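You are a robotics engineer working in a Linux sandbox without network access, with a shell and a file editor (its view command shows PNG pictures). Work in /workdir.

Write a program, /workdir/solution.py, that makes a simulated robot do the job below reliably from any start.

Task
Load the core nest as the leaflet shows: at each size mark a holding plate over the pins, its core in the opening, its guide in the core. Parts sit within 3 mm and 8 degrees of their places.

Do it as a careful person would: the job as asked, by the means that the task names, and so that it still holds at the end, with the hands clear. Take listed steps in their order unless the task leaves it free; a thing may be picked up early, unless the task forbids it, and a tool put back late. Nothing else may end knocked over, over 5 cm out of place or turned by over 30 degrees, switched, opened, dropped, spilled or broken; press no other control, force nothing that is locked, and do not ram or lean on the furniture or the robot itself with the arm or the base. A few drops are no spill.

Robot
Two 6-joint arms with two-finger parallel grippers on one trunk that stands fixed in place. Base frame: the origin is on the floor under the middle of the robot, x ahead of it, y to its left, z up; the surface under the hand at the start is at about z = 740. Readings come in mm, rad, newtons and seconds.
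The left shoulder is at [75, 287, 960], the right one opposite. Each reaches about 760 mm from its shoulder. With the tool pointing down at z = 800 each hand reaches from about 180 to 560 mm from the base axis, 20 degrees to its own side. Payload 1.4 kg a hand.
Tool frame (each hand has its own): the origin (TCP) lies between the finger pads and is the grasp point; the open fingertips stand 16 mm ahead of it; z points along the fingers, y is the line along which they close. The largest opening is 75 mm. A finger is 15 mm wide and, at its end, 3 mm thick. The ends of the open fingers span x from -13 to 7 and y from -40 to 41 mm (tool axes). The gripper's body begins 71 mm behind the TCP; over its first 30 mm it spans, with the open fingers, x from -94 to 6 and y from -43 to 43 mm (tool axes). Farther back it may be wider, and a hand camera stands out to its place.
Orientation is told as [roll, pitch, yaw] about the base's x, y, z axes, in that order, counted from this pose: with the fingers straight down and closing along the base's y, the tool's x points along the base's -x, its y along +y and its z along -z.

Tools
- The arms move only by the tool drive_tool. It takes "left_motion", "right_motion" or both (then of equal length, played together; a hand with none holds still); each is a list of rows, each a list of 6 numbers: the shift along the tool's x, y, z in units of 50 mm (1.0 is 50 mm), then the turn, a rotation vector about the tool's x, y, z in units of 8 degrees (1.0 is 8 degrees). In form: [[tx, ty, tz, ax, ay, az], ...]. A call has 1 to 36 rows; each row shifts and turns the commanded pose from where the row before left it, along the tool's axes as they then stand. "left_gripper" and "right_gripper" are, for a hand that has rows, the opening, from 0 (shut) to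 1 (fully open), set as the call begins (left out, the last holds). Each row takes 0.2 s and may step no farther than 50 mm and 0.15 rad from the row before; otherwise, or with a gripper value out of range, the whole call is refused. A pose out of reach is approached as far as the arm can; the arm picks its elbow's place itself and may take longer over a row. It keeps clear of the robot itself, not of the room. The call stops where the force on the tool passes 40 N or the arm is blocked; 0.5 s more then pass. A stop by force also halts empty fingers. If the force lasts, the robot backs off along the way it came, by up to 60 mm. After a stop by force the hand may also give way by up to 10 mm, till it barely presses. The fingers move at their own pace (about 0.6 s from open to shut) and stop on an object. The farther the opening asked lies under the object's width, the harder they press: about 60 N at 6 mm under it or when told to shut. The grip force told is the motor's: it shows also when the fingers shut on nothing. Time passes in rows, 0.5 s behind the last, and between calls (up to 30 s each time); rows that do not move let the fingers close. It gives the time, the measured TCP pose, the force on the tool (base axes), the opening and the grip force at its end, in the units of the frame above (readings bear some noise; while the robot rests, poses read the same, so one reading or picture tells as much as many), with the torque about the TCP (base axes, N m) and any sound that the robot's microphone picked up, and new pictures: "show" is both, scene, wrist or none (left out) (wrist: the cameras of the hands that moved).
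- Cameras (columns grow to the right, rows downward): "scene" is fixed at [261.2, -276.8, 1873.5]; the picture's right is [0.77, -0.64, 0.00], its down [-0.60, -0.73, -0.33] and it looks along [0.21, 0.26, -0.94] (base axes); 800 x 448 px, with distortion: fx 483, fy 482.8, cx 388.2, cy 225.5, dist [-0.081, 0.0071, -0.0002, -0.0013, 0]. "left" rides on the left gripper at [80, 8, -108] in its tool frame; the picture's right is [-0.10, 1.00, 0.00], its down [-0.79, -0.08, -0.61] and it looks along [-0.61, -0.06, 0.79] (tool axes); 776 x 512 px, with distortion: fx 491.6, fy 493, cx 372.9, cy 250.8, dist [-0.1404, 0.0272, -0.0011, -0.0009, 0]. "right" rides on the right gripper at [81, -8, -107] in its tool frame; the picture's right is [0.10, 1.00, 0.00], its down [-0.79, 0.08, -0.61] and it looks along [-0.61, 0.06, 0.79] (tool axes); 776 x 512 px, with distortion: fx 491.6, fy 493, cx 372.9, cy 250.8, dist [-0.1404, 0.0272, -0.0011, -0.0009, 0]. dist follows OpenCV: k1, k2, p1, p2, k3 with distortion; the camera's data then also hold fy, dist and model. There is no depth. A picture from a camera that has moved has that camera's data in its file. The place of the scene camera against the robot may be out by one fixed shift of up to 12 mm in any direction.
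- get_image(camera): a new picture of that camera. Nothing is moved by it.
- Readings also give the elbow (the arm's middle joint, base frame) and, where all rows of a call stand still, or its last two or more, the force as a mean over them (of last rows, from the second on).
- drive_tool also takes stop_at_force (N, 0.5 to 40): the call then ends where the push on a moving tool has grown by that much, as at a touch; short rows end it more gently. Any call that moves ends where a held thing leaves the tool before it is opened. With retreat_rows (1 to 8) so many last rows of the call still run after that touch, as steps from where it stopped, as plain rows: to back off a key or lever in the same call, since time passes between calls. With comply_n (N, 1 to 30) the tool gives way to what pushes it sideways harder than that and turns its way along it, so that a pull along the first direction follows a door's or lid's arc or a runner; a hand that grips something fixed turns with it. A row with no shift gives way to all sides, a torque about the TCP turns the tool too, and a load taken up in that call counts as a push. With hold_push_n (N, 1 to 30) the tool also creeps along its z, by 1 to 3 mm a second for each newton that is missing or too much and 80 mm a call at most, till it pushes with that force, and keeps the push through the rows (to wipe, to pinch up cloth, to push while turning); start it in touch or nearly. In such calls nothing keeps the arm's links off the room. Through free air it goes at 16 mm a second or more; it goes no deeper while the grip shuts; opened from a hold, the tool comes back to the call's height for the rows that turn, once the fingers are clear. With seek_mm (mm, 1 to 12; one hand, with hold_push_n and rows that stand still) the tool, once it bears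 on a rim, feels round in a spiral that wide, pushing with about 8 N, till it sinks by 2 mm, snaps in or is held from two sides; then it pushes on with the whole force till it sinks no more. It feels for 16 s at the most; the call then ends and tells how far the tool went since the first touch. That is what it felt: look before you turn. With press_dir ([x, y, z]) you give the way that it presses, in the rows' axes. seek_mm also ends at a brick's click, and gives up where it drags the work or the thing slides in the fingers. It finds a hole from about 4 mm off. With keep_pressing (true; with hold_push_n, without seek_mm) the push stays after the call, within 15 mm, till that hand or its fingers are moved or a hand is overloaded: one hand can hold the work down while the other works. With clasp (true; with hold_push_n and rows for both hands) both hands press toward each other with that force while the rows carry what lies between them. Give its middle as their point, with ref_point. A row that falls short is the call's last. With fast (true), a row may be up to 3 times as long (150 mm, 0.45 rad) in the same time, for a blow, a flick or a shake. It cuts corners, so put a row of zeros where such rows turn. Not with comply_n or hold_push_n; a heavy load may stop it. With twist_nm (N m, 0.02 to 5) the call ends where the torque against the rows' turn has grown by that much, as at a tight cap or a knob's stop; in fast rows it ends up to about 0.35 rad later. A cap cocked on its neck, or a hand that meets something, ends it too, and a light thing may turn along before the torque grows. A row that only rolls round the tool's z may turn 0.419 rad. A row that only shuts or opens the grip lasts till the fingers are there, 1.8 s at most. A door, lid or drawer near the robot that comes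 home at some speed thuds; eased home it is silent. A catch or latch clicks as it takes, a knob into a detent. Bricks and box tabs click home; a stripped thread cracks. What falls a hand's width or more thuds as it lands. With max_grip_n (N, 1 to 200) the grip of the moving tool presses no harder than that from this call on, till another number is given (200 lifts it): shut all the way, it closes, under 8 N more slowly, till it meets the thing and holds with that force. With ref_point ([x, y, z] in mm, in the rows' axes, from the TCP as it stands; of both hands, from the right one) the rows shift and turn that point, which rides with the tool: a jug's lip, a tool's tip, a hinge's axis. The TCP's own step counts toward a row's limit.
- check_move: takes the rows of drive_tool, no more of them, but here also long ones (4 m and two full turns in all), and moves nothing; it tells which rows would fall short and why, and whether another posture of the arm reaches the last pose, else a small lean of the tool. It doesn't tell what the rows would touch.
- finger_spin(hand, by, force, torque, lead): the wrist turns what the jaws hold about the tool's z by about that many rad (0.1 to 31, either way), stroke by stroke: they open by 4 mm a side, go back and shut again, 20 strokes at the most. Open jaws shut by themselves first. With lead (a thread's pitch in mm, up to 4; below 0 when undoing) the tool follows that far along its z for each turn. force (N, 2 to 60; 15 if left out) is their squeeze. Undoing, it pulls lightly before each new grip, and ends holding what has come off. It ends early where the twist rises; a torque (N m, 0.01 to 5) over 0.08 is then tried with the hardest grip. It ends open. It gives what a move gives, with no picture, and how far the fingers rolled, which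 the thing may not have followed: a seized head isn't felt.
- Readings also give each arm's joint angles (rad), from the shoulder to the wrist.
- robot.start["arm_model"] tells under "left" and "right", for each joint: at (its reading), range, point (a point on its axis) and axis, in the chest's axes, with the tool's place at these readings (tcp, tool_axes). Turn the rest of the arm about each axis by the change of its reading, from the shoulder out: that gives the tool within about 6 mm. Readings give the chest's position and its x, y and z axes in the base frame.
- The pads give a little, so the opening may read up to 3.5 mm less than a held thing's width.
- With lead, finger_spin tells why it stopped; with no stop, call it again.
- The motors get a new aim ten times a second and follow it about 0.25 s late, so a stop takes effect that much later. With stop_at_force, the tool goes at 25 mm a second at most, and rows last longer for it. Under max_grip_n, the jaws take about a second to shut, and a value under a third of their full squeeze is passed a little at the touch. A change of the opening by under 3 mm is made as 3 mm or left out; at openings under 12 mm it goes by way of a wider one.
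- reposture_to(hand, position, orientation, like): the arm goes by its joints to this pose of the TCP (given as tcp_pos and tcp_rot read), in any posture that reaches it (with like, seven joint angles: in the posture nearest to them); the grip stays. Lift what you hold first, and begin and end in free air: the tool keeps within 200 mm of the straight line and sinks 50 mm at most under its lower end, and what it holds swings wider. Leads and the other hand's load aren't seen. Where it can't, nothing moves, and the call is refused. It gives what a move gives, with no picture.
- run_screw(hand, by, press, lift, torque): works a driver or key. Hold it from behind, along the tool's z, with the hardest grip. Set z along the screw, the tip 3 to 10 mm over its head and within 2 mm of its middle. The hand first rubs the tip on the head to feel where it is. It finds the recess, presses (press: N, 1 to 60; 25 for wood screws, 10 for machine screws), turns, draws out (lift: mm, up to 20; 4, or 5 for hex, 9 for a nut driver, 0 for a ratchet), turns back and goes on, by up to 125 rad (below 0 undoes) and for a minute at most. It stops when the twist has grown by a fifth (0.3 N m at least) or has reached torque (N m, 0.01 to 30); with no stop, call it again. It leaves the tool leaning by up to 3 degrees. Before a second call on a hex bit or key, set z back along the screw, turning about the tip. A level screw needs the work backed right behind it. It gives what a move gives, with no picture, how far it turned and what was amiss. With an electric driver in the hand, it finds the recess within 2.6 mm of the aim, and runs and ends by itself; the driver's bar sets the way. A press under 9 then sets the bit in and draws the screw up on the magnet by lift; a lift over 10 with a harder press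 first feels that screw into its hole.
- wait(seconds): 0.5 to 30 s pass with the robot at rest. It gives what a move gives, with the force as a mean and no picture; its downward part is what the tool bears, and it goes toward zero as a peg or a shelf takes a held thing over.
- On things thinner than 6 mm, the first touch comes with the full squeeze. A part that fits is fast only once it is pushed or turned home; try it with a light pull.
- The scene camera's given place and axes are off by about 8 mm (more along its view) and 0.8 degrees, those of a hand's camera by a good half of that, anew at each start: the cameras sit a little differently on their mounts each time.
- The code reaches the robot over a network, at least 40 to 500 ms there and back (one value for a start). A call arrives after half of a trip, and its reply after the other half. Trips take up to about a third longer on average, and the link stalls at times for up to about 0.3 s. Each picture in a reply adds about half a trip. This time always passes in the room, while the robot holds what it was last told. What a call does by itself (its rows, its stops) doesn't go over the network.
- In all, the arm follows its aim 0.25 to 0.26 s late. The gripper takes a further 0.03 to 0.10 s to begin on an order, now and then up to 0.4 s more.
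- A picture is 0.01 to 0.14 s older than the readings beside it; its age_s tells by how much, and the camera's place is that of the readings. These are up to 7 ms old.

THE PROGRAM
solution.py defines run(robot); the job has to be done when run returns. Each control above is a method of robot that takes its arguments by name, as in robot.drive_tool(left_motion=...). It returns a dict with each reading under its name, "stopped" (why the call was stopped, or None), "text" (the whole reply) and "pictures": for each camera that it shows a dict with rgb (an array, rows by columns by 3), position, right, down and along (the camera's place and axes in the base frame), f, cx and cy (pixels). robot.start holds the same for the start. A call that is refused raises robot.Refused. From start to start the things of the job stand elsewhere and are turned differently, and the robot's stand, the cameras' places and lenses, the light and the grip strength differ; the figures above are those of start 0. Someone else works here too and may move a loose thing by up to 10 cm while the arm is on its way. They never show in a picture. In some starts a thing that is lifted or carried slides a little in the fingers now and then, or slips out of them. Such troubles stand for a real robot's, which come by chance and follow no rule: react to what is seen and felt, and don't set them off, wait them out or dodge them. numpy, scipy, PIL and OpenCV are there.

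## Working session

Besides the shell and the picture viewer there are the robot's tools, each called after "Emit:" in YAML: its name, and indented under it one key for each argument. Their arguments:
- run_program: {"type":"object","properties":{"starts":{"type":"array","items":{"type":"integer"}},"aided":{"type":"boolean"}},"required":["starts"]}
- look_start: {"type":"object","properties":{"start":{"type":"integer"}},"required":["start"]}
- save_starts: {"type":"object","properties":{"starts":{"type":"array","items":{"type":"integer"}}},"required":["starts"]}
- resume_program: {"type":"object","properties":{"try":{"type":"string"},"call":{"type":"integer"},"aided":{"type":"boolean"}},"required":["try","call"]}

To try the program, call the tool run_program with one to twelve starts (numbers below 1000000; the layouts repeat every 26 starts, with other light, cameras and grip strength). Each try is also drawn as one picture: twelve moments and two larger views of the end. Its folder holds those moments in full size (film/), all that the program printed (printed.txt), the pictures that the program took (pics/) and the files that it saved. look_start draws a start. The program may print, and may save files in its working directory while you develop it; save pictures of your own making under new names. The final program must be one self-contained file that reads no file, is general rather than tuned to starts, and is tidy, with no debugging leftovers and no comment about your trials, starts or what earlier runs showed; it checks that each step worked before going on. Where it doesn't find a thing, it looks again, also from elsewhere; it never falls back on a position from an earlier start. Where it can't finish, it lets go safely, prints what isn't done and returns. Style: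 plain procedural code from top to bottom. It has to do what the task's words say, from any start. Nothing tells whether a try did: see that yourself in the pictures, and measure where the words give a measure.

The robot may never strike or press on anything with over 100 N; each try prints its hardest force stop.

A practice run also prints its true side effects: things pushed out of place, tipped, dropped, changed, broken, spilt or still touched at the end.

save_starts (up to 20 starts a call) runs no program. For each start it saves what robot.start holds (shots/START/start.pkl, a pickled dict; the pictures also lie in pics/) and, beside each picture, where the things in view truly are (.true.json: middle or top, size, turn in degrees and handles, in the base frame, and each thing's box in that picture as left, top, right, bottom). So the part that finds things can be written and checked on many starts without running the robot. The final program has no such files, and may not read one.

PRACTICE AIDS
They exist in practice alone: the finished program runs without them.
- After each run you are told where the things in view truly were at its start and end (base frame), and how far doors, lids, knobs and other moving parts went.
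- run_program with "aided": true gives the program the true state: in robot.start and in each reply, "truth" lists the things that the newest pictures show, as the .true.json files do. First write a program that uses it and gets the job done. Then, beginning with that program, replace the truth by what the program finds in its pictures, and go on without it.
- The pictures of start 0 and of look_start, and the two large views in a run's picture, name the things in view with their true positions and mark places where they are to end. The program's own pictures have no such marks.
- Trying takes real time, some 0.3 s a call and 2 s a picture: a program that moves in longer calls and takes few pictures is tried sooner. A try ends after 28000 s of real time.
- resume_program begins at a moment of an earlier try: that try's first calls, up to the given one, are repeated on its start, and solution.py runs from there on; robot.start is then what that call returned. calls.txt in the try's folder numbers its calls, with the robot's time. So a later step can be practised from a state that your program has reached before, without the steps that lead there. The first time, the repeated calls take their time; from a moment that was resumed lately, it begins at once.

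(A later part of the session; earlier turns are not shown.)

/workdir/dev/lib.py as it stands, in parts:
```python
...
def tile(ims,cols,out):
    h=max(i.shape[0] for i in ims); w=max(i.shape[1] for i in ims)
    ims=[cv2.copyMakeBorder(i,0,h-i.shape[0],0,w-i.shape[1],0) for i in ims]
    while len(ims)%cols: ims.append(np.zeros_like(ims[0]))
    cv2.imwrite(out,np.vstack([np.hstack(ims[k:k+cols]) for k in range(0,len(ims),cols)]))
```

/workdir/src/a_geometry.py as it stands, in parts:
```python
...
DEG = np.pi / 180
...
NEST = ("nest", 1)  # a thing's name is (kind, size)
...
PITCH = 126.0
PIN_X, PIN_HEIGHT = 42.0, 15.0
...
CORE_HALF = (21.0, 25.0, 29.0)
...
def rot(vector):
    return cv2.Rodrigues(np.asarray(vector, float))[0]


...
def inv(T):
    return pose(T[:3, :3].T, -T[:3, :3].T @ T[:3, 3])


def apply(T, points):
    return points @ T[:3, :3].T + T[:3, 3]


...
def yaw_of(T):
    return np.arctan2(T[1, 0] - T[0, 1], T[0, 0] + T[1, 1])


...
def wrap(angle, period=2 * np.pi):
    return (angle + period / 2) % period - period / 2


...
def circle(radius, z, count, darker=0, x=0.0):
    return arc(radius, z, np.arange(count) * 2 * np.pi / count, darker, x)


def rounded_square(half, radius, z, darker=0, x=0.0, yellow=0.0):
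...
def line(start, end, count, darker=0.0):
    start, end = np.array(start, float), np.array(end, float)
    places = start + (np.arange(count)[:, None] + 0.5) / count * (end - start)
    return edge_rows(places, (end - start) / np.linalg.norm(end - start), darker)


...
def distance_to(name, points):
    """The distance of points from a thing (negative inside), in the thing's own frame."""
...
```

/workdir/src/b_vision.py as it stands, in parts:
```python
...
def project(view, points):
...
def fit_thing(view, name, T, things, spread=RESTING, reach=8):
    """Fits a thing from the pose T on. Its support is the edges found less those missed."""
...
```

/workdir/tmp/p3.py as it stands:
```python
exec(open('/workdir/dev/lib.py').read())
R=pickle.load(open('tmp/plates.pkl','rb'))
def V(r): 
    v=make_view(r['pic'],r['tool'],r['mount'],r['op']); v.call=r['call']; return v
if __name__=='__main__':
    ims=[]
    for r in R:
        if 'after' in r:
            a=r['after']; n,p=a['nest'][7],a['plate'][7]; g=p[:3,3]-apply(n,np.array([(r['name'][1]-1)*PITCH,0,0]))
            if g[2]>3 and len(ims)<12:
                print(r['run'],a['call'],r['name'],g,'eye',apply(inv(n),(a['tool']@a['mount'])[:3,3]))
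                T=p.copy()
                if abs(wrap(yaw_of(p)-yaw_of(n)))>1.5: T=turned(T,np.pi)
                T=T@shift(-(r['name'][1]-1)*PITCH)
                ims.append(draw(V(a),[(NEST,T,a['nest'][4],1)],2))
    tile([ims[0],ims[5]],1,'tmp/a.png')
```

View /workdir/tmp/a.png

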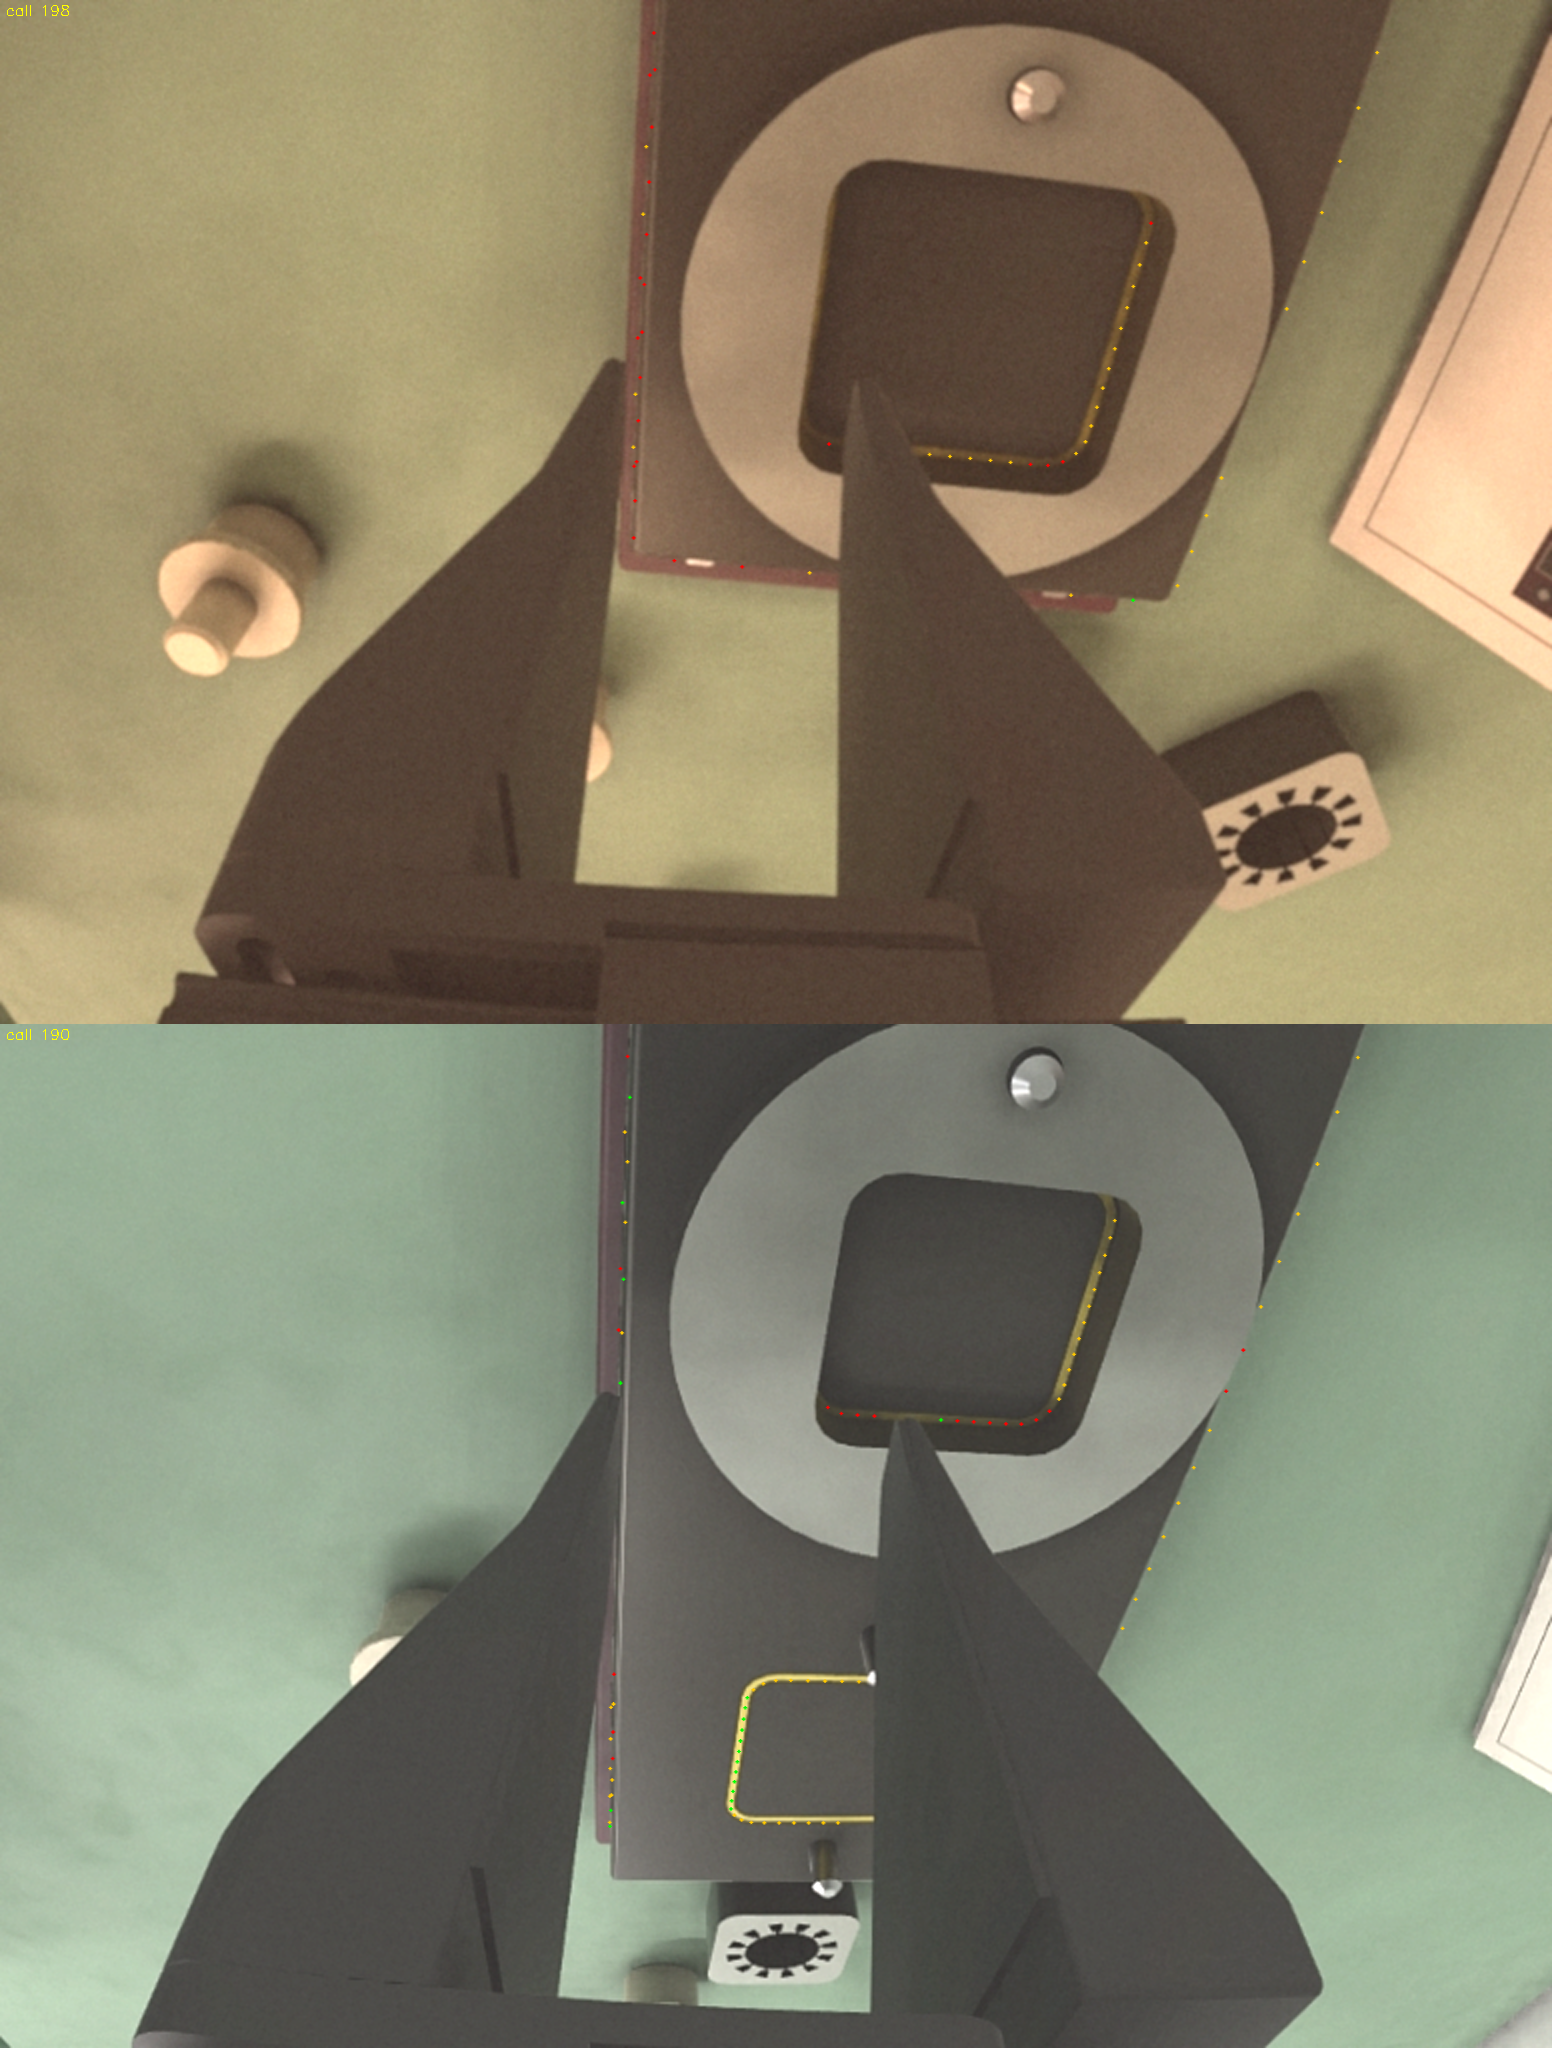

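```bash
cd /workdir && cat > tmp/p4.py <<'E'
exec(open('/workdir/tmp/p3.py').read().split("if __name__")[0])
ims=[]
for r in R[::7]:
    v=V(r); T=r['nest'][7]; x=(r['name'][1]-1)*PITCH
    for px in (x-42,x+42):
        p=project(v,apply(T,np.array([[px,0,12.5]])))[0].round().astype(int)
        if 30<p[0]<740 and 30<p[1]<480 and len(ims)<24:
            c=apply(T,np.array([[px,0,13.]])); e=np.vstack([circle(4,12.5,16,0,px),circle(2.2,15,10,0,px)])
            im=v.picture['rgb'][...,::-1].astype(np.float32); im=np.clip(im*170/np.percentile(im,85),0,255).astype(np.uint8)[p[1]-28:p[1]+28,p[0]-28:p[0]+28]
            if distance_to(r['name'],apply(inv(r['plate'][7]),c+(v.camera[:3,3]-c)*np.linspace(0,.6,60)[:,None])).min()<1: continue
            im=cv2.resize(im,None,fx=5,fy=5,interpolation=cv2.INTER_CUBIC)
            for q in project(v,apply(T,e[:,:3])): cv2.circle(im,tuple(np.round((q-p+28+.5)*5).astype(int)),1,(0,0,255),-1)
            ims.append(im)
tile(ims,6,'tmp/a.png')
E
python3 tmp/p4.py
```

```text
(no output)
```

View /workdir/tmp/a.png

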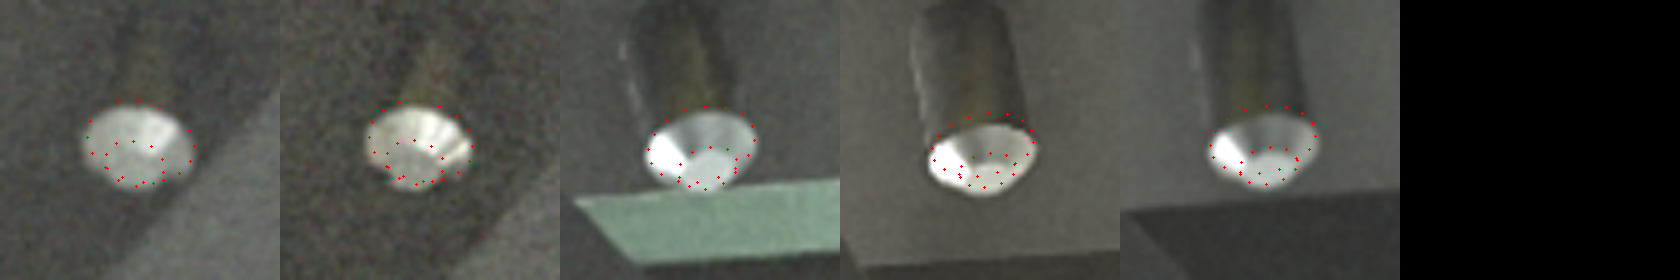

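```bash
cd /workdir && cat > tmp/p5.py <<'E'
exec(open('/workdir/tmp/p3.py').read().split("if __name__")[0])
def make(near=50,label=999,bevel=None,pins=0,W=59.6,pz=13.0,end=150):
    def f(eye):
        edges = []
        for side in (-1, 1):
            x, y = side * 186.3, side * W
            if side * eye[1] < near: edges.append(line((-186, y, -0.3), (186, y, -0.3), 40, (0, -side, 0)))
            elif bevel and side*eye[1]<bevel[1]: edges.append(line((-186, side*bevel[0], 0), (186, side*bevel[0], 0), 40, (0, -side, 0)))
            if side * eye[0] < end: edges.append(line((x, -58, -0.3), (x, 58, -0.3), 8, (-side, 0, 0)))
        for size in range(3):
            x = (size - 1) * PITCH
            edges.append(rounded_square(CORE_HALF[size] - 0.6, 7.8, 0.4, x=x, yellow=1))
            for z, side in ((-4.6, 1), (-27.2, -1)):
                if pins: edges.append(circle(4,pz,pins,1,x+side*PIN_X))
                if eye[1]<label:
                    edges.append(line((x - 42, -60.8, z), (x + 42, -60.8, z), 7, (0, 0, side)))
                    e = x + 42.4 * side
                    edges.append(line((e, -60.8, -5), (e, -60.8, -27), 4, (side, 0, 0)))
        return edges
    return f
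VAR={'cur':make(),'lab':make(label=-80),'n20':make(20,-80),'n0':make(0,-80),'n-20':make(-20,-80),'pin':make(pins=16),'n20pin':make(20,-80,pins=16),'n0pin':make(0,-80,pins=16),'bev':make(20,-80,(58.5,999)),'bevpin':make(20,-80,(58.5,999),16)}
VAR.update({k:eval(k) for k in sys.argv[1:] if k.startswith('make')})
def refit2(v,rec):
    f=rec['nest']; return fit_thing(v,NEST,f[3],f[4])
views=[(V(r),V(r['after']) if 'after' in r else None) for r in R]
for k in sys.argv[1:]:
    nest_edges=VAR[k]; A=[];B=[];Q=[];miss=0
    for r,(v,va) in zip(R,views):
        if '023_start69' in r['run']: continue
        x=np.array([(r['name'][1]-1)*PITCH,0,0]); ray=r['plate'][7][:3,3]-v.camera[:3,3]; M=rot([0,0,-np.arctan2(ray[1],ray[0])])
        f=refit2(v,r); miss+=not f.seen; Q.append((f.quality,f.count))
        if r['ok']:
            P=r['path']; inn=P[P[:,2]<10]; d=apply(r['nest'][7],x)-apply(f.pose,x)
            if len(inn): B.append(np.r_[(M@(inn[0]+d))[:2],(r['end']+d)[2]])
        if va:
            f=refit2(va,r['after']); p=r['after']['plate'][7]; A.append(np.r_[M@(p[:3,3]-apply(f.pose,x)),wrap(yaw_of(p)-yaw_of(f.pose),np.pi)/DEG])
    A=np.array(A);B=np.array(B); np.set_printoptions(precision=2)
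    print('%-10s after mean'%k,A.mean(0),'sd',A.std(0),'max',np.abs(A).max(0),'| insert mean',B.mean(0),'sd',B.std(0),'max',np.abs(B).max(0),'q',np.mean(Q,0),'minq %.2f'%np.min(Q,0)[0],'miss',miss,flush=True)
E
(OMP_NUM_THREADS=1 python3 tmp/p5.py cur lab n20 n0 n-20 > tmp/o1.txt &  OMP_NUM_THREADS=1 python3 tmp/p5.py pin n20pin n0pin bev bevpin > tmp/o2.txt; wait); cat tmp/o1.txt tmp/o2.txt
```

```text
cur        after mean [ 0.03 -0.12  0.66  0.01] sd [1.17 0.36 1.51 0.21] max [3.97 1.02 4.7  0.63] | insert mean [-0.45  0.08  0.45] sd [0.62 0.42 1.28] max [2.3  1.42 9.3 ] q [ 0.8  55.78] minq 0.58 miss 0
lab        after mean [ 0.15 -0.12  0.53  0.01] sd [1.11 0.35 1.44 0.21] max [4.35 0.77 4.69 0.62] | insert mean [-0.42  0.08  0.41] sd [0.74 0.42 1.38] max [4.31 1.43 9.3 ] q [ 0.89 48.84] minq 0.00 miss 3
n20        after mean [-0.39 -0.11  1.31  0.02] sd [0.51 0.32 0.4  0.2 ] max [1.68 1.59 2.48 0.65] | insert mean [-0.79  0.1   0.91] sd [0.63 0.45 1.02] max [3.03 1.43 9.3 ] q [ 0.86 38.76] minq 0.00 miss 14
n0         after mean [-0.39 -0.11  1.31  0.02] sd [0.51 0.32 0.4  0.2 ] max [1.68 1.59 2.48 0.65] | insert mean [-0.79  0.1   0.91] sd [0.63 0.45 1.02] max [3.03 1.43 9.3 ] q [ 0.86 38.76] minq 0.00 miss 14
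n-20       after mean [-0.39 -0.11  1.31  0.02] sd [0.51 0.32 0.4  0.2 ] max [1.68 1.59 2.48 0.65] | insert mean [-0.79  0.1   0.91] sd [0.63 0.45 1.02] max [3.03 1.43 9.3 ] q [ 0.86 38.76] minq 0.00 miss 14bash:  9025 Killed                     OMP_NUM_THREADS=1 python3 tmp/p5.py pin n20pin n0pin bev bevpin > tmp/o2.txt
```

```bash
cd /workdir && free -g | head -2; python3 - <<'E'
s=open('/workdir/tmp/p5.py').read()
s=s.replace("views=[(V(r),V(r['after']) if 'after' in r else None) for r in R]\n","")
s=s.replace("for r,(v,va) in zip(R,views):\n","for r in R:\n        v,va=V(r),V(r['after']) if 'after' in r else None\n")
s=s.replace("d=apply(r['nest'][7],x)-apply(f.pose,x)\n            if len(inn):","d=apply(r['nest'][7],x)-apply(f.pose,x)\n            if len(inn) and r['end'][2]<5:")
open('/workdir/tmp/p5.py','w').write(s)
E
(OMP_NUM_THREADS=1 python3 tmp/p5.py pin n20pin  > tmp/o1.txt &  OMP_NUM_THREADS=1 python3 tmp/p5.py bev bevpin > tmp/o2.txt; wait); cat tmp/o1.txt tmp/o2.txt
```

```text
               total        used        free      shared  buff/cache   available
Mem:               3           0           3           0           0           3
pin        after mean [ 0.01 -0.15  0.78  0.  ] sd [0.84 0.3  1.28 0.23] max [2.3  0.96 3.76 0.75] | insert mean [-0.45  0.09  0.35] sd [0.64 0.41 1.04] max [2.26 1.42 3.2 ] q [ 0.79 63.29] minq 0.55 miss 0
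n20pin     after mean [-0.21 -0.12  1.1  -0.03] sd [0.41 0.28 0.38 0.23] max [1.56 1.02 2.32 0.67] | insert mean [-0.64  0.1   0.62] sd [0.68 0.43 0.77] max [2.17 1.43 2.5 ] q [ 0.85 46.37] minq 0.00 miss 11
bev        after mean [ 0.67 -0.13 -0.17 -0.06] sd [1.02 0.4  1.33 0.27] max [4.12 1.31 4.89 1.01] | insert mean [ 0.37  0.09 -0.67] sd [0.9  0.42 1.16] max [2.41 1.36 3.39] q [ 0.88 49.51] minq 0.55 miss 0
bevpin     after mean [ 0.48 -0.15 -0.01 -0.06] sd [0.83 0.38 1.12 0.28] max [2.41 0.88 3.16 0.96] | insert mean [ 0.31  0.09 -0.68] sd [0.91 0.42 1.18] max [2.4  1.36 3.46] q [ 0.88 56.94] minq 0.62 miss 0
```

```bash
cd /workdir && cat > tmp/p6.py <<'E'
exec(open('/workdir/tmp/p5.py').read().split("for k in sys.argv[1:]:\n    nest")[0])
np.set_printoptions(precision=1)
rows=[]
K=sys.argv[1:]
for r in R:
    if '023_start69' in r['run']: continue
    v=V(r); x=np.array([(r['name'][1]-1)*PITCH,0,0]); ray=r['plate'][7][:3,3]-v.camera[:3,3]; M=rot([0,0,-np.arctan2(ray[1],ray[0])])
    eye=apply(inv(r['nest'][7]),v.camera[:3,3]); txt=''
    P=r['path']; inn=P[P[:,2]<10]
    for k in K:
        nest_edges=VAR[k]; f=refit2(v,r); d=apply(r['nest'][7],x)-apply(f.pose,x)
        txt+=' | %s q%.2f/%d'%(np.r_[(M@(inn[0]+d))[:2],(r['end']+d)[2]] if r['ok'] and len(inn) else 'X%s'%(M@d),f.quality,f.count)
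    rows.append((eye[1],'%s %d %s %d eye %s%s'%(r['run'][5:],r['call'],r['hand'][0],r['name'][1],(eye-x).round(),txt)))
for _,t in sorted(rows): print(t)
E
OMP_NUM_THREADS=1 python3 tmp/p6.py cur n20pin bevpin > tmp/o3.txt; awk 'NR%2==0' tmp/o3.txt | cut -c1-170
```

```text
025_start96 138 l 1 eye [ -48. -122.  113.] | [-1.4  0.2 -0.6] q0.92/72 | [-1.4  0.1 -0.6] q0.75/104 | [-1.4  0.1 -0.6] q0.75/104
025_start86 115 l 1 eye [ -50. -120.  125.] | [-0.7 -0.1  0.1] q0.90/77 | [-0.8 -0.1  0.1] q0.79/108 | [-0.8 -0.1  0.1] q0.78/109
021_start40 100 l 1 eye [ -46. -119.  117.] | [-1.5  0.1  1.2] q0.93/72 | [-1.7  0.1  1.3] q0.89/100 | [-1.7  0.1  1.3] q0.86/104
023_start72 83 l 1 eye [ -47. -116.  113.] | [-1.7 -0.4  0.3] q0.87/75 | [-1.9 -0.3  0.3] q0.85/99 | [-1.9 -0.3  0.3] q0.82/101
023_start52 96 l 1 eye [ -53. -115.  126.] | [-0.7 -0.   1. ] q0.92/76 | [-0.9  0.1  1. ] q0.87/104 | [-0.9  0.1  1. ] q0.83/108
021_start48 99 l 1 eye [ -49. -113.  113.] | [-0.8  0.   0.6] q0.94/66 | [-1.   0.1  0.6] q0.87/87 | [-1.   0.1  0.6] q0.86/88
023_start56 87 l 1 eye [ -49. -111.  113.] | [-0.8 -0.2  1.3] q0.90/70 | [-0.9 -0.2  1.3] q0.89/89 | [-0.9 -0.2  1.3] q0.89/89
021_start46 82 l 1 eye [ -48. -107.  112.] | [-0.5 -0.2  0.4] q0.91/53 | [-0.7 -0.1  0.5] q0.93/71 | [-0.7 -0.1  0.5] q0.93/71
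023_start66 95 l 1 eye [ -47. -106.  114.] | [-1.7  0.4  1.4] q0.91/66 | [-1.9  0.5  1.5] q0.89/84 | [-1.9  0.5  1.5] q0.87/86
021_start39 84 l 1 eye [ -48. -101.  123.] | [-0.6 -0.3  0.9] q0.91/65 | [-0.8 -0.2  1. ] q0.87/85 | [-0.8 -0.2  1. ] q0.87/85
023_start63 249 r 1 eye [ 44. -83. 147.] | [-0.1 -0.1  0.9] q0.94/103 | [-0.2 -0.1  1. ] q0.93/123 | [-0.2 -0.1  1. ] q0.90/127
021_start41 197 r 2 eye [-83. -64. 166.] | X[0. 0. 0.] q0.81/43 | X[ 1.1  0.2 -1.3] q0.96/24 | X[ 2.7  0.3 -3.1] q0.97/33
021_start47 169 r 2 eye [-74. -53. 140.] | [-0.1 -0.4  1.1] q0.85/34 | [-1.5 -0.4  2.5] q1.00/27 | [ 0.  -0.3  1. ] q1.00/32
026_start137 148 r 1 eye [-73. -51. 153.] | [-0.2 -0.1  1.6] q0.95/40 | [ 0.5 -0.   0.7] q1.00/35 | [1.  0.1 0. ] q0.98/42
025_start97 168 r 1 eye [-70. -50. 145.] | [-0.1 -0.6  1.9] q0.94/50 | [ 0.6 -0.5  1. ] q1.00/44 | [ 1.  -0.4  0.4] q0.98/51
025_start80 171 r 1 eye [-74. -49. 153.] | [-1.  -0.5  3. ] q0.86/42 | [-0.5 -0.4  2.3] q1.00/28 | [-0.1 -0.3  1.7] q0.94/33
025_start96 104 l 0 eye [ 84. -48. 159.] | [-0.2  0.5  0. ] q0.97/36 | [ 2.2  0.3 -1.9] q0.00/23 | [ 1.4  0.4 -2. ] q0.97/30
025_start90 152 l 0 eye [ 80. -45. 148.] | [-0.1  0.4  0.3] q0.94/35 | [-0.   1.  -0.1] q0.00/22 | [ 1.1  0.2 -1. ] q0.96/28
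021_start39 136 r 2 eye [-74. -45. 145.] | X[0. 0. 0.] q0.89/36 | X[ 1.  -0.4 -0.4] q0.00/23 | X[ 1.2  0.1 -1.3] q1.00/29
023_start63 347 r 2 eye [-72. -43. 158.] | [-0.7 -0.3  1.9] q0.95/38 | [ 1.  -0.2 -0.2] q0.89/28 | [ 0.6 -0.1  0.3] q0.91/34
023_start63 142 l 0 eye [-139.  -39.  102.] | X[0. 0. 0.] q0.67/113 | X[ 1.2  0.2 -0.9] q0.73/96 | X[ 1.6  0.2 -1.2] q0.70/125
025_start90 253 l 2 eye [-92. -38. 143.] | X[0. 0. 0.] q0.76/45 | X[ 1.7  0.2 -1.6] q0.79/42 | X[ 1.6  0.2 -1.5] q0.80/50
023_start58 136 r 1 eye [ 81. -38. 160.] | [ 0.9 -0.6 -2.5] q0.84/43 | [-1.  -0.5  0.2] q0.93/30 | [ 0.3 -0.6 -1.8] q0.97/39
021_start31 128 r 2 eye [ 76. -37. 148.] | [ 0.3 -0.5 -1.8] q0.82/40 | [-1.7 -0.3  0.7] q0.97/30 | [ 0.5 -0.3 -1.9] q0.84/38
026_start127 181 r 2 eye [ 87. -36. 160.] | [ 1.6  0.2 -2.5] q0.80/45 | [-0.9  0.6  0.8] q0.88/41 | [ 0.5  0.4 -1.3] q0.88/52
025_start69 211 r 2 eye [ 78. -36. 154.] | [ 1.1  0.2 -2.7] q0.76/42 | [-0.4  0.5 -0.8] q0.91/35 | [ 0.4  0.3 -2. ] q0.96/46
026_start136 221 r 2 eye [ 75. -36. 151.] | [ 0.7 -0.3  0. ] q0.79/39 | [-0.5 -0.1  1.5] q0.90/30 | [ 0.4 -0.3  0.3] q0.85/40
025_start63 231 r 2 eye [ 77. -35. 154.] | [-0.1 -0.6 -1. ] q0.77/39 | [-1.4 -0.5  0.7] q0.97/32 | [-0.2 -0.6 -1.1] q0.85/39
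025_start90 280 l 2 eye [-90. -35. 143.] | [-0.1  0.2  0.3] q0.65/43 | [-0.3 -0.   0.5] q1.00/45 | [-0.6 -0.1  1.1] q0.85/54
023_start52 140 r 2 eye [ 77. -35. 150.] | [0.  0.7 1.6] q0.81/43 | [0.5 0.6 0.9] q0.86/35 | [ 1.4  0.6 -0.1] q0.88/43
026_start145 242 r 2 eye [ 72. -34. 157.] | [-0.3 -0.3  0.7] q0.83/36 | [-0.6 -0.3  1.1] q0.92/26 | [ 1.  -0.5 -1.2] q0.94/31
025_start63 171 r 1 eye [ 77. -34. 154.] | [0.1 0.2 0. ] q0.80/41 | [-0.6  0.2  0.9] q0.96/27 | [ 1.2  0.1 -1.5] q0.80/35
021_start48 149 r 2 eye [ 87. -34. 155.] | [-0.6 -0.6  0.8] q0.83/41 | [-1.1 -0.5  1.6] q0.91/32 | [ 0.8 -0.7 -1. ] q0.89/38
023_start58 69 l 0 eye [-76. -34. 140.] | [ 0.3  0.1 -0.4] q0.70/63 | [-0.1  0.   0.2] q0.95/40 | [ 1.   0.2 -1.5] q0.74/54
025_start80 85 l 0 eye [-83. -34. 142.] | X[0. 0. 0.] q0.66/71 | X[ 1.2  0.1 -1.6] q0.98/43 | X[ 1.   0.1 -1.4] q0.78/60
023_start63 92 l 0 eye [-112.  -34.  136.] | X[0. 0. 0.] q0.69/68 | X[ 1.7  0.4 -1.7] q0.80/56 | X[ 1.1  0.3 -1. ] q0.80/76
025_start81 229 r 2 eye [ 77. -33. 153.] | [-0.5  0.6  0.7] q0.83/54 | [-0.8  0.7  1.2] q0.83/42 | [ 0.8  0.5 -1.1] q0.87/53
026_start134 183 r 2 eye [ 81. -33. 162.] | [ 0.4 -0.5 -1.1] q0.74/47 | [-1.5 -0.1  1.6] q0.82/40 | [-0.7 -0.1  0.6] q0.81/54
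026_start144 195 r 2 eye [ 84. -33. 160.] | [0.4 0.1 1. ] q0.76/55 | [0.3 0.1 1. ] q0.93/41 | [ 1.6  0.  -0.7] q0.89/54
023_start73 65 l 0 eye [-75. -33. 144.] | [-0.7  0.2 -1. ] q0.80/59 | [-0.9  0.2 -0.7] q0.95/39 | [-0.9  0.2 -0.6] q0.96/52
025_start80 112 l 0 eye [-86. -32. 137.] | [-0.7 -0.4  0.5] q0.61/69 | [-0.9 -0.4  0.7] q0.86/44 | [ 0.3 -0.3 -0.9] q0.72/65
021_start30 141 r 2 eye [ 72. -32. 146.] | [-0.3  0.5  0.1] q0.85/47 | [-0.5  0.5  0.4] q0.89/36 | [ 0.9  0.4 -1.6] q1.00/45
023_start57 132 r 2 eye [ 77. -32. 150.] | [-0.6 -0.5  0.4] q0.86/57 | [-1.  -0.5  0.9] q0.93/42 | [ 0.7 -0.7 -1.4] q0.87/54
025_start63 98 l 0 eye [-107.  -32.  146.] | [-1.3  0.2  1.6] q0.66/71 | [-1.2  0.1  1.5] q0.84/56 | [-1.7  0.1  2.2] q0.87/77
025_start86 202 r 2 eye [ 86. -31. 160.] | [-0.8  0.   0.3] q0.82/49 | [-0.4  0.  -0.2] q0.98/44 | [ 0.3 -0.1 -1.5] q0.88/57
026_start135 94 l 0 eye [-83. -31. 154.] | [-1.   0.7 -0.4] q0.71/62 | [-1.7  0.6  0.5] q0.92/38 | [-1.4  0.7  0.1] q0.94/54
026_start145 181 r 1 eye [ 74. -31. 155.] | [-0.8  0.6 -0.1] q0.85/33 | [-0.8  0.5  0.6] q0.00/23 | [ 0.5  0.4 -2.1] q0.96/28
025_start88 198 r 2 eye [ 79. -31. 155.] | [-0.4  0.2  0.8] q0.85/41 | [-0.9  0.2  1.4] q0.81/37 | [ 0.7  0.  -0.9] q0.93/45
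021_start37 107 r 1 eye [ 81. -31. 147.] | [-0.5  0.1  0.2] q0.83/52 | [-1.   0.1  0.8] q0.94/32 | [ 0.8 -0.1 -1.5] q1.00/43
021_start47 57 l 0 eye [-82. -31. 146.] | [-2.  -1.4  2. ] q0.80/54 | [-1.9 -1.4  1.9] q0.97/34 | [-1.1 -1.3  0.7] q0.89/47
021_start39 59 l 0 eye [-72. -31. 144.] | [-0.3  0.2 -0.2] q0.77/53 | [-1.   0.1  0.6] q0.97/33 | [ 0.9  0.3 -1.9] q0.87/45
026_start128 88 l 0 eye [-81. -31. 149.] | [-0.8 -0.1  0.4] q0.66/62 | [-1.3 -0.1  1. ] q1.00/35 | [ 0.5  0.1 -1.4] q0.80/51
026_start129 242 l 1 eye [-112.  -30.  131.] | X[0. 0. 0.] q0.59/73 | X[ 2.   0.1 -2.1] q0.81/63 | X[ 1.5  0.1 -1.5] q0.75/80
021_start31 85 l 1 eye [-111.  -30.  128.] | [-0.5 -0.5 -0.2] q0.78/85 | [-1.4 -0.3  0.6] q0.89/65 | [-0.1 -0.  -0.8] q0.67/88
021_start41 135 r 1 eye [ 84. -30. 163.] | [0.1 0.1 0.3] q0.85/46 | [-0.1  0.1  0.6] q0.94/31 | [ 1.5 -0.1 -1.6] q1.00/38
023_start57 87 l 1 eye [-113.  -30.  128.] | [-0.6 -0.   0.8] q0.67/82 | [-1.  -0.1  1.2] q0.85/68 | [ 0.3  0.2 -0.3] q0.68/90
026_start144 103 l 0 eye [-80. -30. 148.] | [-0.6  1.2 -1.4] q0.71/66 | [-1.4  1.1 -0.4] q0.98/41 | [ 0.7  1.4 -3.1] q0.77/57
026_start137 90 l 0 eye [-84. -29. 161.] | [-0.2  0.  -0.3] q0.78/63 | [-0.   0.  -0.5] q0.98/42 | [ 0.7  0.1 -1.7] q0.76/62
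023_start65 129 r 2 eye [ 85. -29. 154.] | [-0.2  0.4  0.7] q0.83/54 | [-0.5  0.5  1.1] q0.86/43 | [ 1.1  0.3 -1.1] q0.86/56
023_start66 151 r 2 eye [ 86. -29. 156.] | [-0.3 -0.3  0.9] q0.86/58 | [-0.8 -0.3  1.5] q0.90/41 | [ 1.  -0.5 -0.8] q0.91/54
021_start30 57 l 0 eye [-76. -29. 148.] | [-0.1  0.5  0.8] q0.81/52 | [-0.9  0.5  1.7] q0.97/35 | [ 1.1  0.7 -1. ] q0.91/45
021_start40 159 r 2 eye [ 77. -29. 158.] | [-0.3  0.4  0.3] q0.85/47 | [-0.7  0.5  0.9] q0.94/31 | [ 1.   0.3 -1.5] q0.93/41
025_start69 87 l 0 eye [-81. -29. 159.] | [0.  0.4 1.5] q0.81/57 | [-0.6  0.4  2.3] q1.00/36 | [ 1.3  0.7 -0.3] q0.82/51
021_start46 57 l 0 eye [-75. -29. 142.] | [-0.3 -0.1 -0.4] q0.77/53 | [-0.4 -0.1 -0.2] q1.00/32 | [ 0.5  0.1 -1.6] q0.86/44
021_start48 57 l 0 eye [-78. -28. 145.] | [-0.4  0.2  0. ] q0.72/57 | [-1.   0.2  0.6] q0.94/36 | [ 0.8  0.4 -1.6] q0.76/49
023_start59 171 r 2 eye [ 90. -28. 158.] | [-0.5  0.3  0.8] q0.80/54 | [-0.6  0.3  1. ] q1.00/35 | [0.2 0.3 0.1] q0.94/49
026_start127 87 l 0 eye [-84. -28. 161.] | [-0.4  0.6  0.1] q0.78/50 | [-0.8  0.6  0.7] q0.97/30 | [ 0.9  0.7 -1.7] q0.88/43
026_start129 296 r 1 eye [ 82. -28. 147.] | [1.  0.3 0.9] q0.77/56 | [1.1 0.4 0.8] q0.78/37 | [ 2.4  0.2 -1. ] q0.92/50
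026_start130 144 l 1 eye [-104.  -28.  130.] | [-0.8  0.4 -0.8] q0.62/71 | [-1.4  0.4 -0.3] q0.77/60 | [-0.2  0.6 -1.8] q0.62/80
021_start32 100 l 0 eye [-79. -28. 152.] | [-1.1  0.4 -0.6] q0.84/49 | [-1.8  0.3  0.4] q0.91/32 | [-0.8  0.3 -0.8] q0.83/41
023_start56 57 l 0 eye [-75. -27. 150.] | [-1.  -0.5  3. ] q0.77/57 | [ 0.3 -0.4  1.1] q0.97/34 | [ 0.2 -0.5  1.2] q0.98/48
021_start41 88 r 0 eye [109. -27. 141.] | [-0.9 -0.5 -0.6] q0.89/35 | [-1.1 -0.4 -0.4] q0.90/30 | [ 0.3 -0.9 -1.9] q0.81/37
026_start130 204 r 2 eye [ 79. -27. 160.] | [-0.6  0.5 -0.3] q0.84/55 | [-1.   0.5  0.3] q0.86/43 | [ 0.6  0.4 -2.2] q0.98/49
026_start143 190 r 2 eye [ 77. -27. 150.] | [0.6 0.4 0.2] q0.82/49 | [ 0.9  0.5 -0.2] q0.91/33 | [ 1.7  0.4 -1.5] q0.96/48
026_start130 101 l 0 eye [-76. -27. 154.] | [-0.5  0.4 -0.7] q0.73/55 | [-1.   0.4 -0.1] q1.00/32 | [ 0.7  0.5 -2.5] q0.84/45
025_start86 82 l 0 eye [-83. -26. 158.] | [0.5 0.3 0. ] q0.73/59 | [0.1 0.3 0.5] q1.00/35 | [ 1.7  0.4 -1.8] q0.85/48
025_start94 98 l 0 eye [-81. -26. 155.] | [-0.9  0.6  0.1] q0.73/60 | [-1.7  0.5  1.1] q0.93/40 | [ 0.3  0.7 -1.6] q0.88/51
025_start88 124 l 1 eye [-87. -26. 156.] | [-0.2  0.4  0.4] q0.83/64 | [-0.4  0.4  0.7] q0.90/52 | [ 0.3  0.6 -0.8] q0.77/70
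021_start33 71 l 0 eye [-76. -25. 148.] | [0.1 0.8 0.4] q0.76/59 | [0.3 0.8 0.2] q0.97/39 | [ 0.9  0.9 -1. ] q0.80/55
023_start52 70 l 0 eye [-87. -24. 153.] | [ 0.3 -0.2 -1. ] q0.85/54 | [-0.5 -0.3 -0. ] q0.97/34 | [ 1.5  0.  -2.6] q0.92/49
```

```bash
cd /workdir && sed -i 's/pz=13.0,end=150)/pz=13.0,end=150,n=40)/; s/(186, y, -0.3), 40,/(186, y, -0.3), n,/' tmp/p5.py && (OMP_NUM_THREADS=1 python3 tmp/p5.py "make(20,-80,pins=24,W=59.3,n=50)" "make(20,-80,pins=24,W=59.1,n=50)" "make(20,-80,pins=24,W=59.3,n=50,end=60)" > tmp/o1.txt &  OMP_NUM_THREADS=1 python3 tmp/p5.py "make(20,-80,pins=24,W=59.3,n=50,pz=12.7)" "make(20,-80,pins=24,W=59.3,n=50,pz=13.3)" "make(20,-80,pins=24,W=59.3,n=50,end=-999)" > tmp/o2.txt; wait); cat tmp/o1.txt tmp/o2.txt
```

```text
make(20,-80,pins=24,W=59.3,n=50) after mean [-0.04 -0.15  0.8  -0.  ] sd [0.44 0.28 0.51 0.22] max [1.57 1.04 2.04 0.66] | insert mean [-0.14  0.1  -0.08] sd [0.82 0.4  0.93] max [2.17 1.33 2.22] q [ 0.88 52.11] minq 0.00 miss 6
make(20,-80,pins=24,W=59.1,n=50) after mean [ 0.06 -0.16  0.62  0.03] sd [0.49 0.27 0.61 0.22] max [1.56 1.08 1.86 0.61] | insert mean [ 0.19  0.09 -0.51] sd [0.89 0.41 0.99] max [2.23 1.3  2.74] q [ 0.88 51.85] minq 0.00 miss 6
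make(20,-80,pins=24,W=59.3,n=50,end=60) after mean [-0.04 -0.15  0.8  -0.  ] sd [0.44 0.28 0.51 0.22] max [1.57 1.04 2.04 0.66] | insert mean [-0.14  0.1  -0.08] sd [0.82 0.4  0.93] max [2.17 1.33 2.22] q [ 0.88 52.11] minq 0.00 miss 6
make(20,-80,pins=24,W=59.3,n=50,pz=12.7) after mean [-0.17 -0.15  0.95  0.  ] sd [0.41 0.26 0.48 0.24] max [1.61 1.02 2.04 0.69] | insert mean [-0.16  0.09 -0.09] sd [0.87 0.4  0.97] max [2.17 1.33 2.63] q [ 0.84 52.27] minq 0.00 miss 6
make(20,-80,pins=24,W=59.3,n=50,pz=13.3) after mean [ 0.06 -0.12  0.71 -0.01] sd [0.45 0.29 0.49 0.22] max [1.44 1.06 1.96 0.66] | insert mean [-0.2   0.12  0.04] sd [0.75 0.41 0.87] max [2.17 1.33 1.98] q [ 0.9 52. ] minq 0.00 miss 6
make(20,-80,pins=24,W=59.3,n=50,end=-999) after mean [-0.05 -0.14  0.82 -0.  ] sd [0.44 0.27 0.47 0.23] max [1.57 0.65 2.04 0.75] | insert mean [-0.14  0.1  -0.07] sd [0.82 0.4  0.92] max [2.17 1.33 2.22] q [ 0.88 51.51] minq 0.00 miss 6
```

```bash
cd /workdir && cat > tmp/p7.py <<'E'
exec(open('/workdir/tmp/p5.py').read().split("for k in sys.argv[1:]:\n    nest")[0])
np.set_printoptions(precision=2)
good={}
for i,r in enumerate(R):
    if 'after' in r: good[r['run'],r['name'],r['hand']]=r['after']['plate'][7]
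for k in sys.argv[1:]:
    nest_edges=VAR[k]; A=[]; miss=[]
    for r in R:
        key=(r['run'],r['name'],r['hand'])
        if '023_start69' in r['run'] or key not in good: continue
        v=V(r); x=np.array([(r['name'][1]-1)*PITCH,0,0]); ray=r['plate'][7][:3,3]-v.camera[:3,3]; M=rot([0,0,-np.arctan2(ray[1],ray[0])])
        f=refit2(v,r)
        if not f.seen: miss.append((r['run'][5:],r['call'],f.count)); continue
        A.append(np.r_[M@(good[key][:3,3]-apply(f.pose,x)),wrap(yaw_of(good[key])-yaw_of(f.pose),np.pi)/DEG])
    A=np.array(A); print(k,len(A),'mean',A.mean(0),'sd',A.std(0),'pct',np.percentile(A[:,0],[2,10,50,90,98]),miss,flush=True)
E
(OMP_NUM_THREADS=1 python3 tmp/p7.py cur "make(20,-80,pins=24,W=59.3,n=50,pz=13.3)" "make(20,-80,pins=24,W=59.45,n=70,pz=13.3)" > tmp/o1.txt &  OMP_NUM_THREADS=1 python3 tmp/p7.py n20pin "make(20,-80,pins=32,W=59.3,n=70,pz=13.5)" "make(20,-80,(58.9,999),pins=24,W=59.4,n=50,pz=13.3)" > tmp/o2.txt; wait); cat tmp/o1.txt tmp/o2.txt
```

```text
cur 151 mean [-0.43  0.13  0.09  0.08] sd [1.21 0.79 1.28 0.25] pct [-3.26 -1.84 -0.39  1.04  1.93] []
make(20,-80,pins=24,W=59.3,n=50,pz=13.3) 145 mean [-0.08  0.17 -0.39  0.02] sd [1.06 0.79 0.86 0.27] pct [-2.26 -1.34 -0.1   1.18  1.99] [('021_start39', 136, 23), ('021_start39', 161, 24), ('025_start90', 152, 23), ('025_start96', 104, 23), ('026_start137', 238, 24), ('026_start145', 181, 24)]
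make(20,-80,pins=24,W=59.45,n=70,pz=13.3) 151 mean [-0.25  0.18 -0.14  0.02] sd [1.05 0.78 0.85 0.27] pct [-2.74 -1.49 -0.33  1.01  1.68] []
n20pin 140 mean [-0.5   0.16  0.16  0.01] sd [0.97 0.81 0.73 0.25] pct [-2.11 -1.71 -0.66  0.72  1.47] [('021_start32', 144, 23), ('021_start39', 136, 23), ('021_start39', 161, 24), ('021_start39', 186, 24), ('021_start41', 222, 24), ('023_start63', 297, 23), ('023_start63', 322, 23), ('025_start90', 152, 22), ('025_start96', 104, 23), ('026_start137', 238, 23), ('026_start145', 181, 23)]
make(20,-80,pins=32,W=59.3,n=70,pz=13.5) 151 mean [-0.12  0.18 -0.29  0.01] sd [1.03 0.78 0.9  0.28] pct [-2.2  -1.46 -0.06  1.12  1.7 ] []
make(20,-80,(58.9,999),pins=24,W=59.4,n=50,pz=13.3) 151 mean [ 0.15  0.17 -0.66  0.03] sd [1.27 0.77 1.24 0.27] pct [-2.54 -1.38  0.32  1.7   2.5 ] []
```

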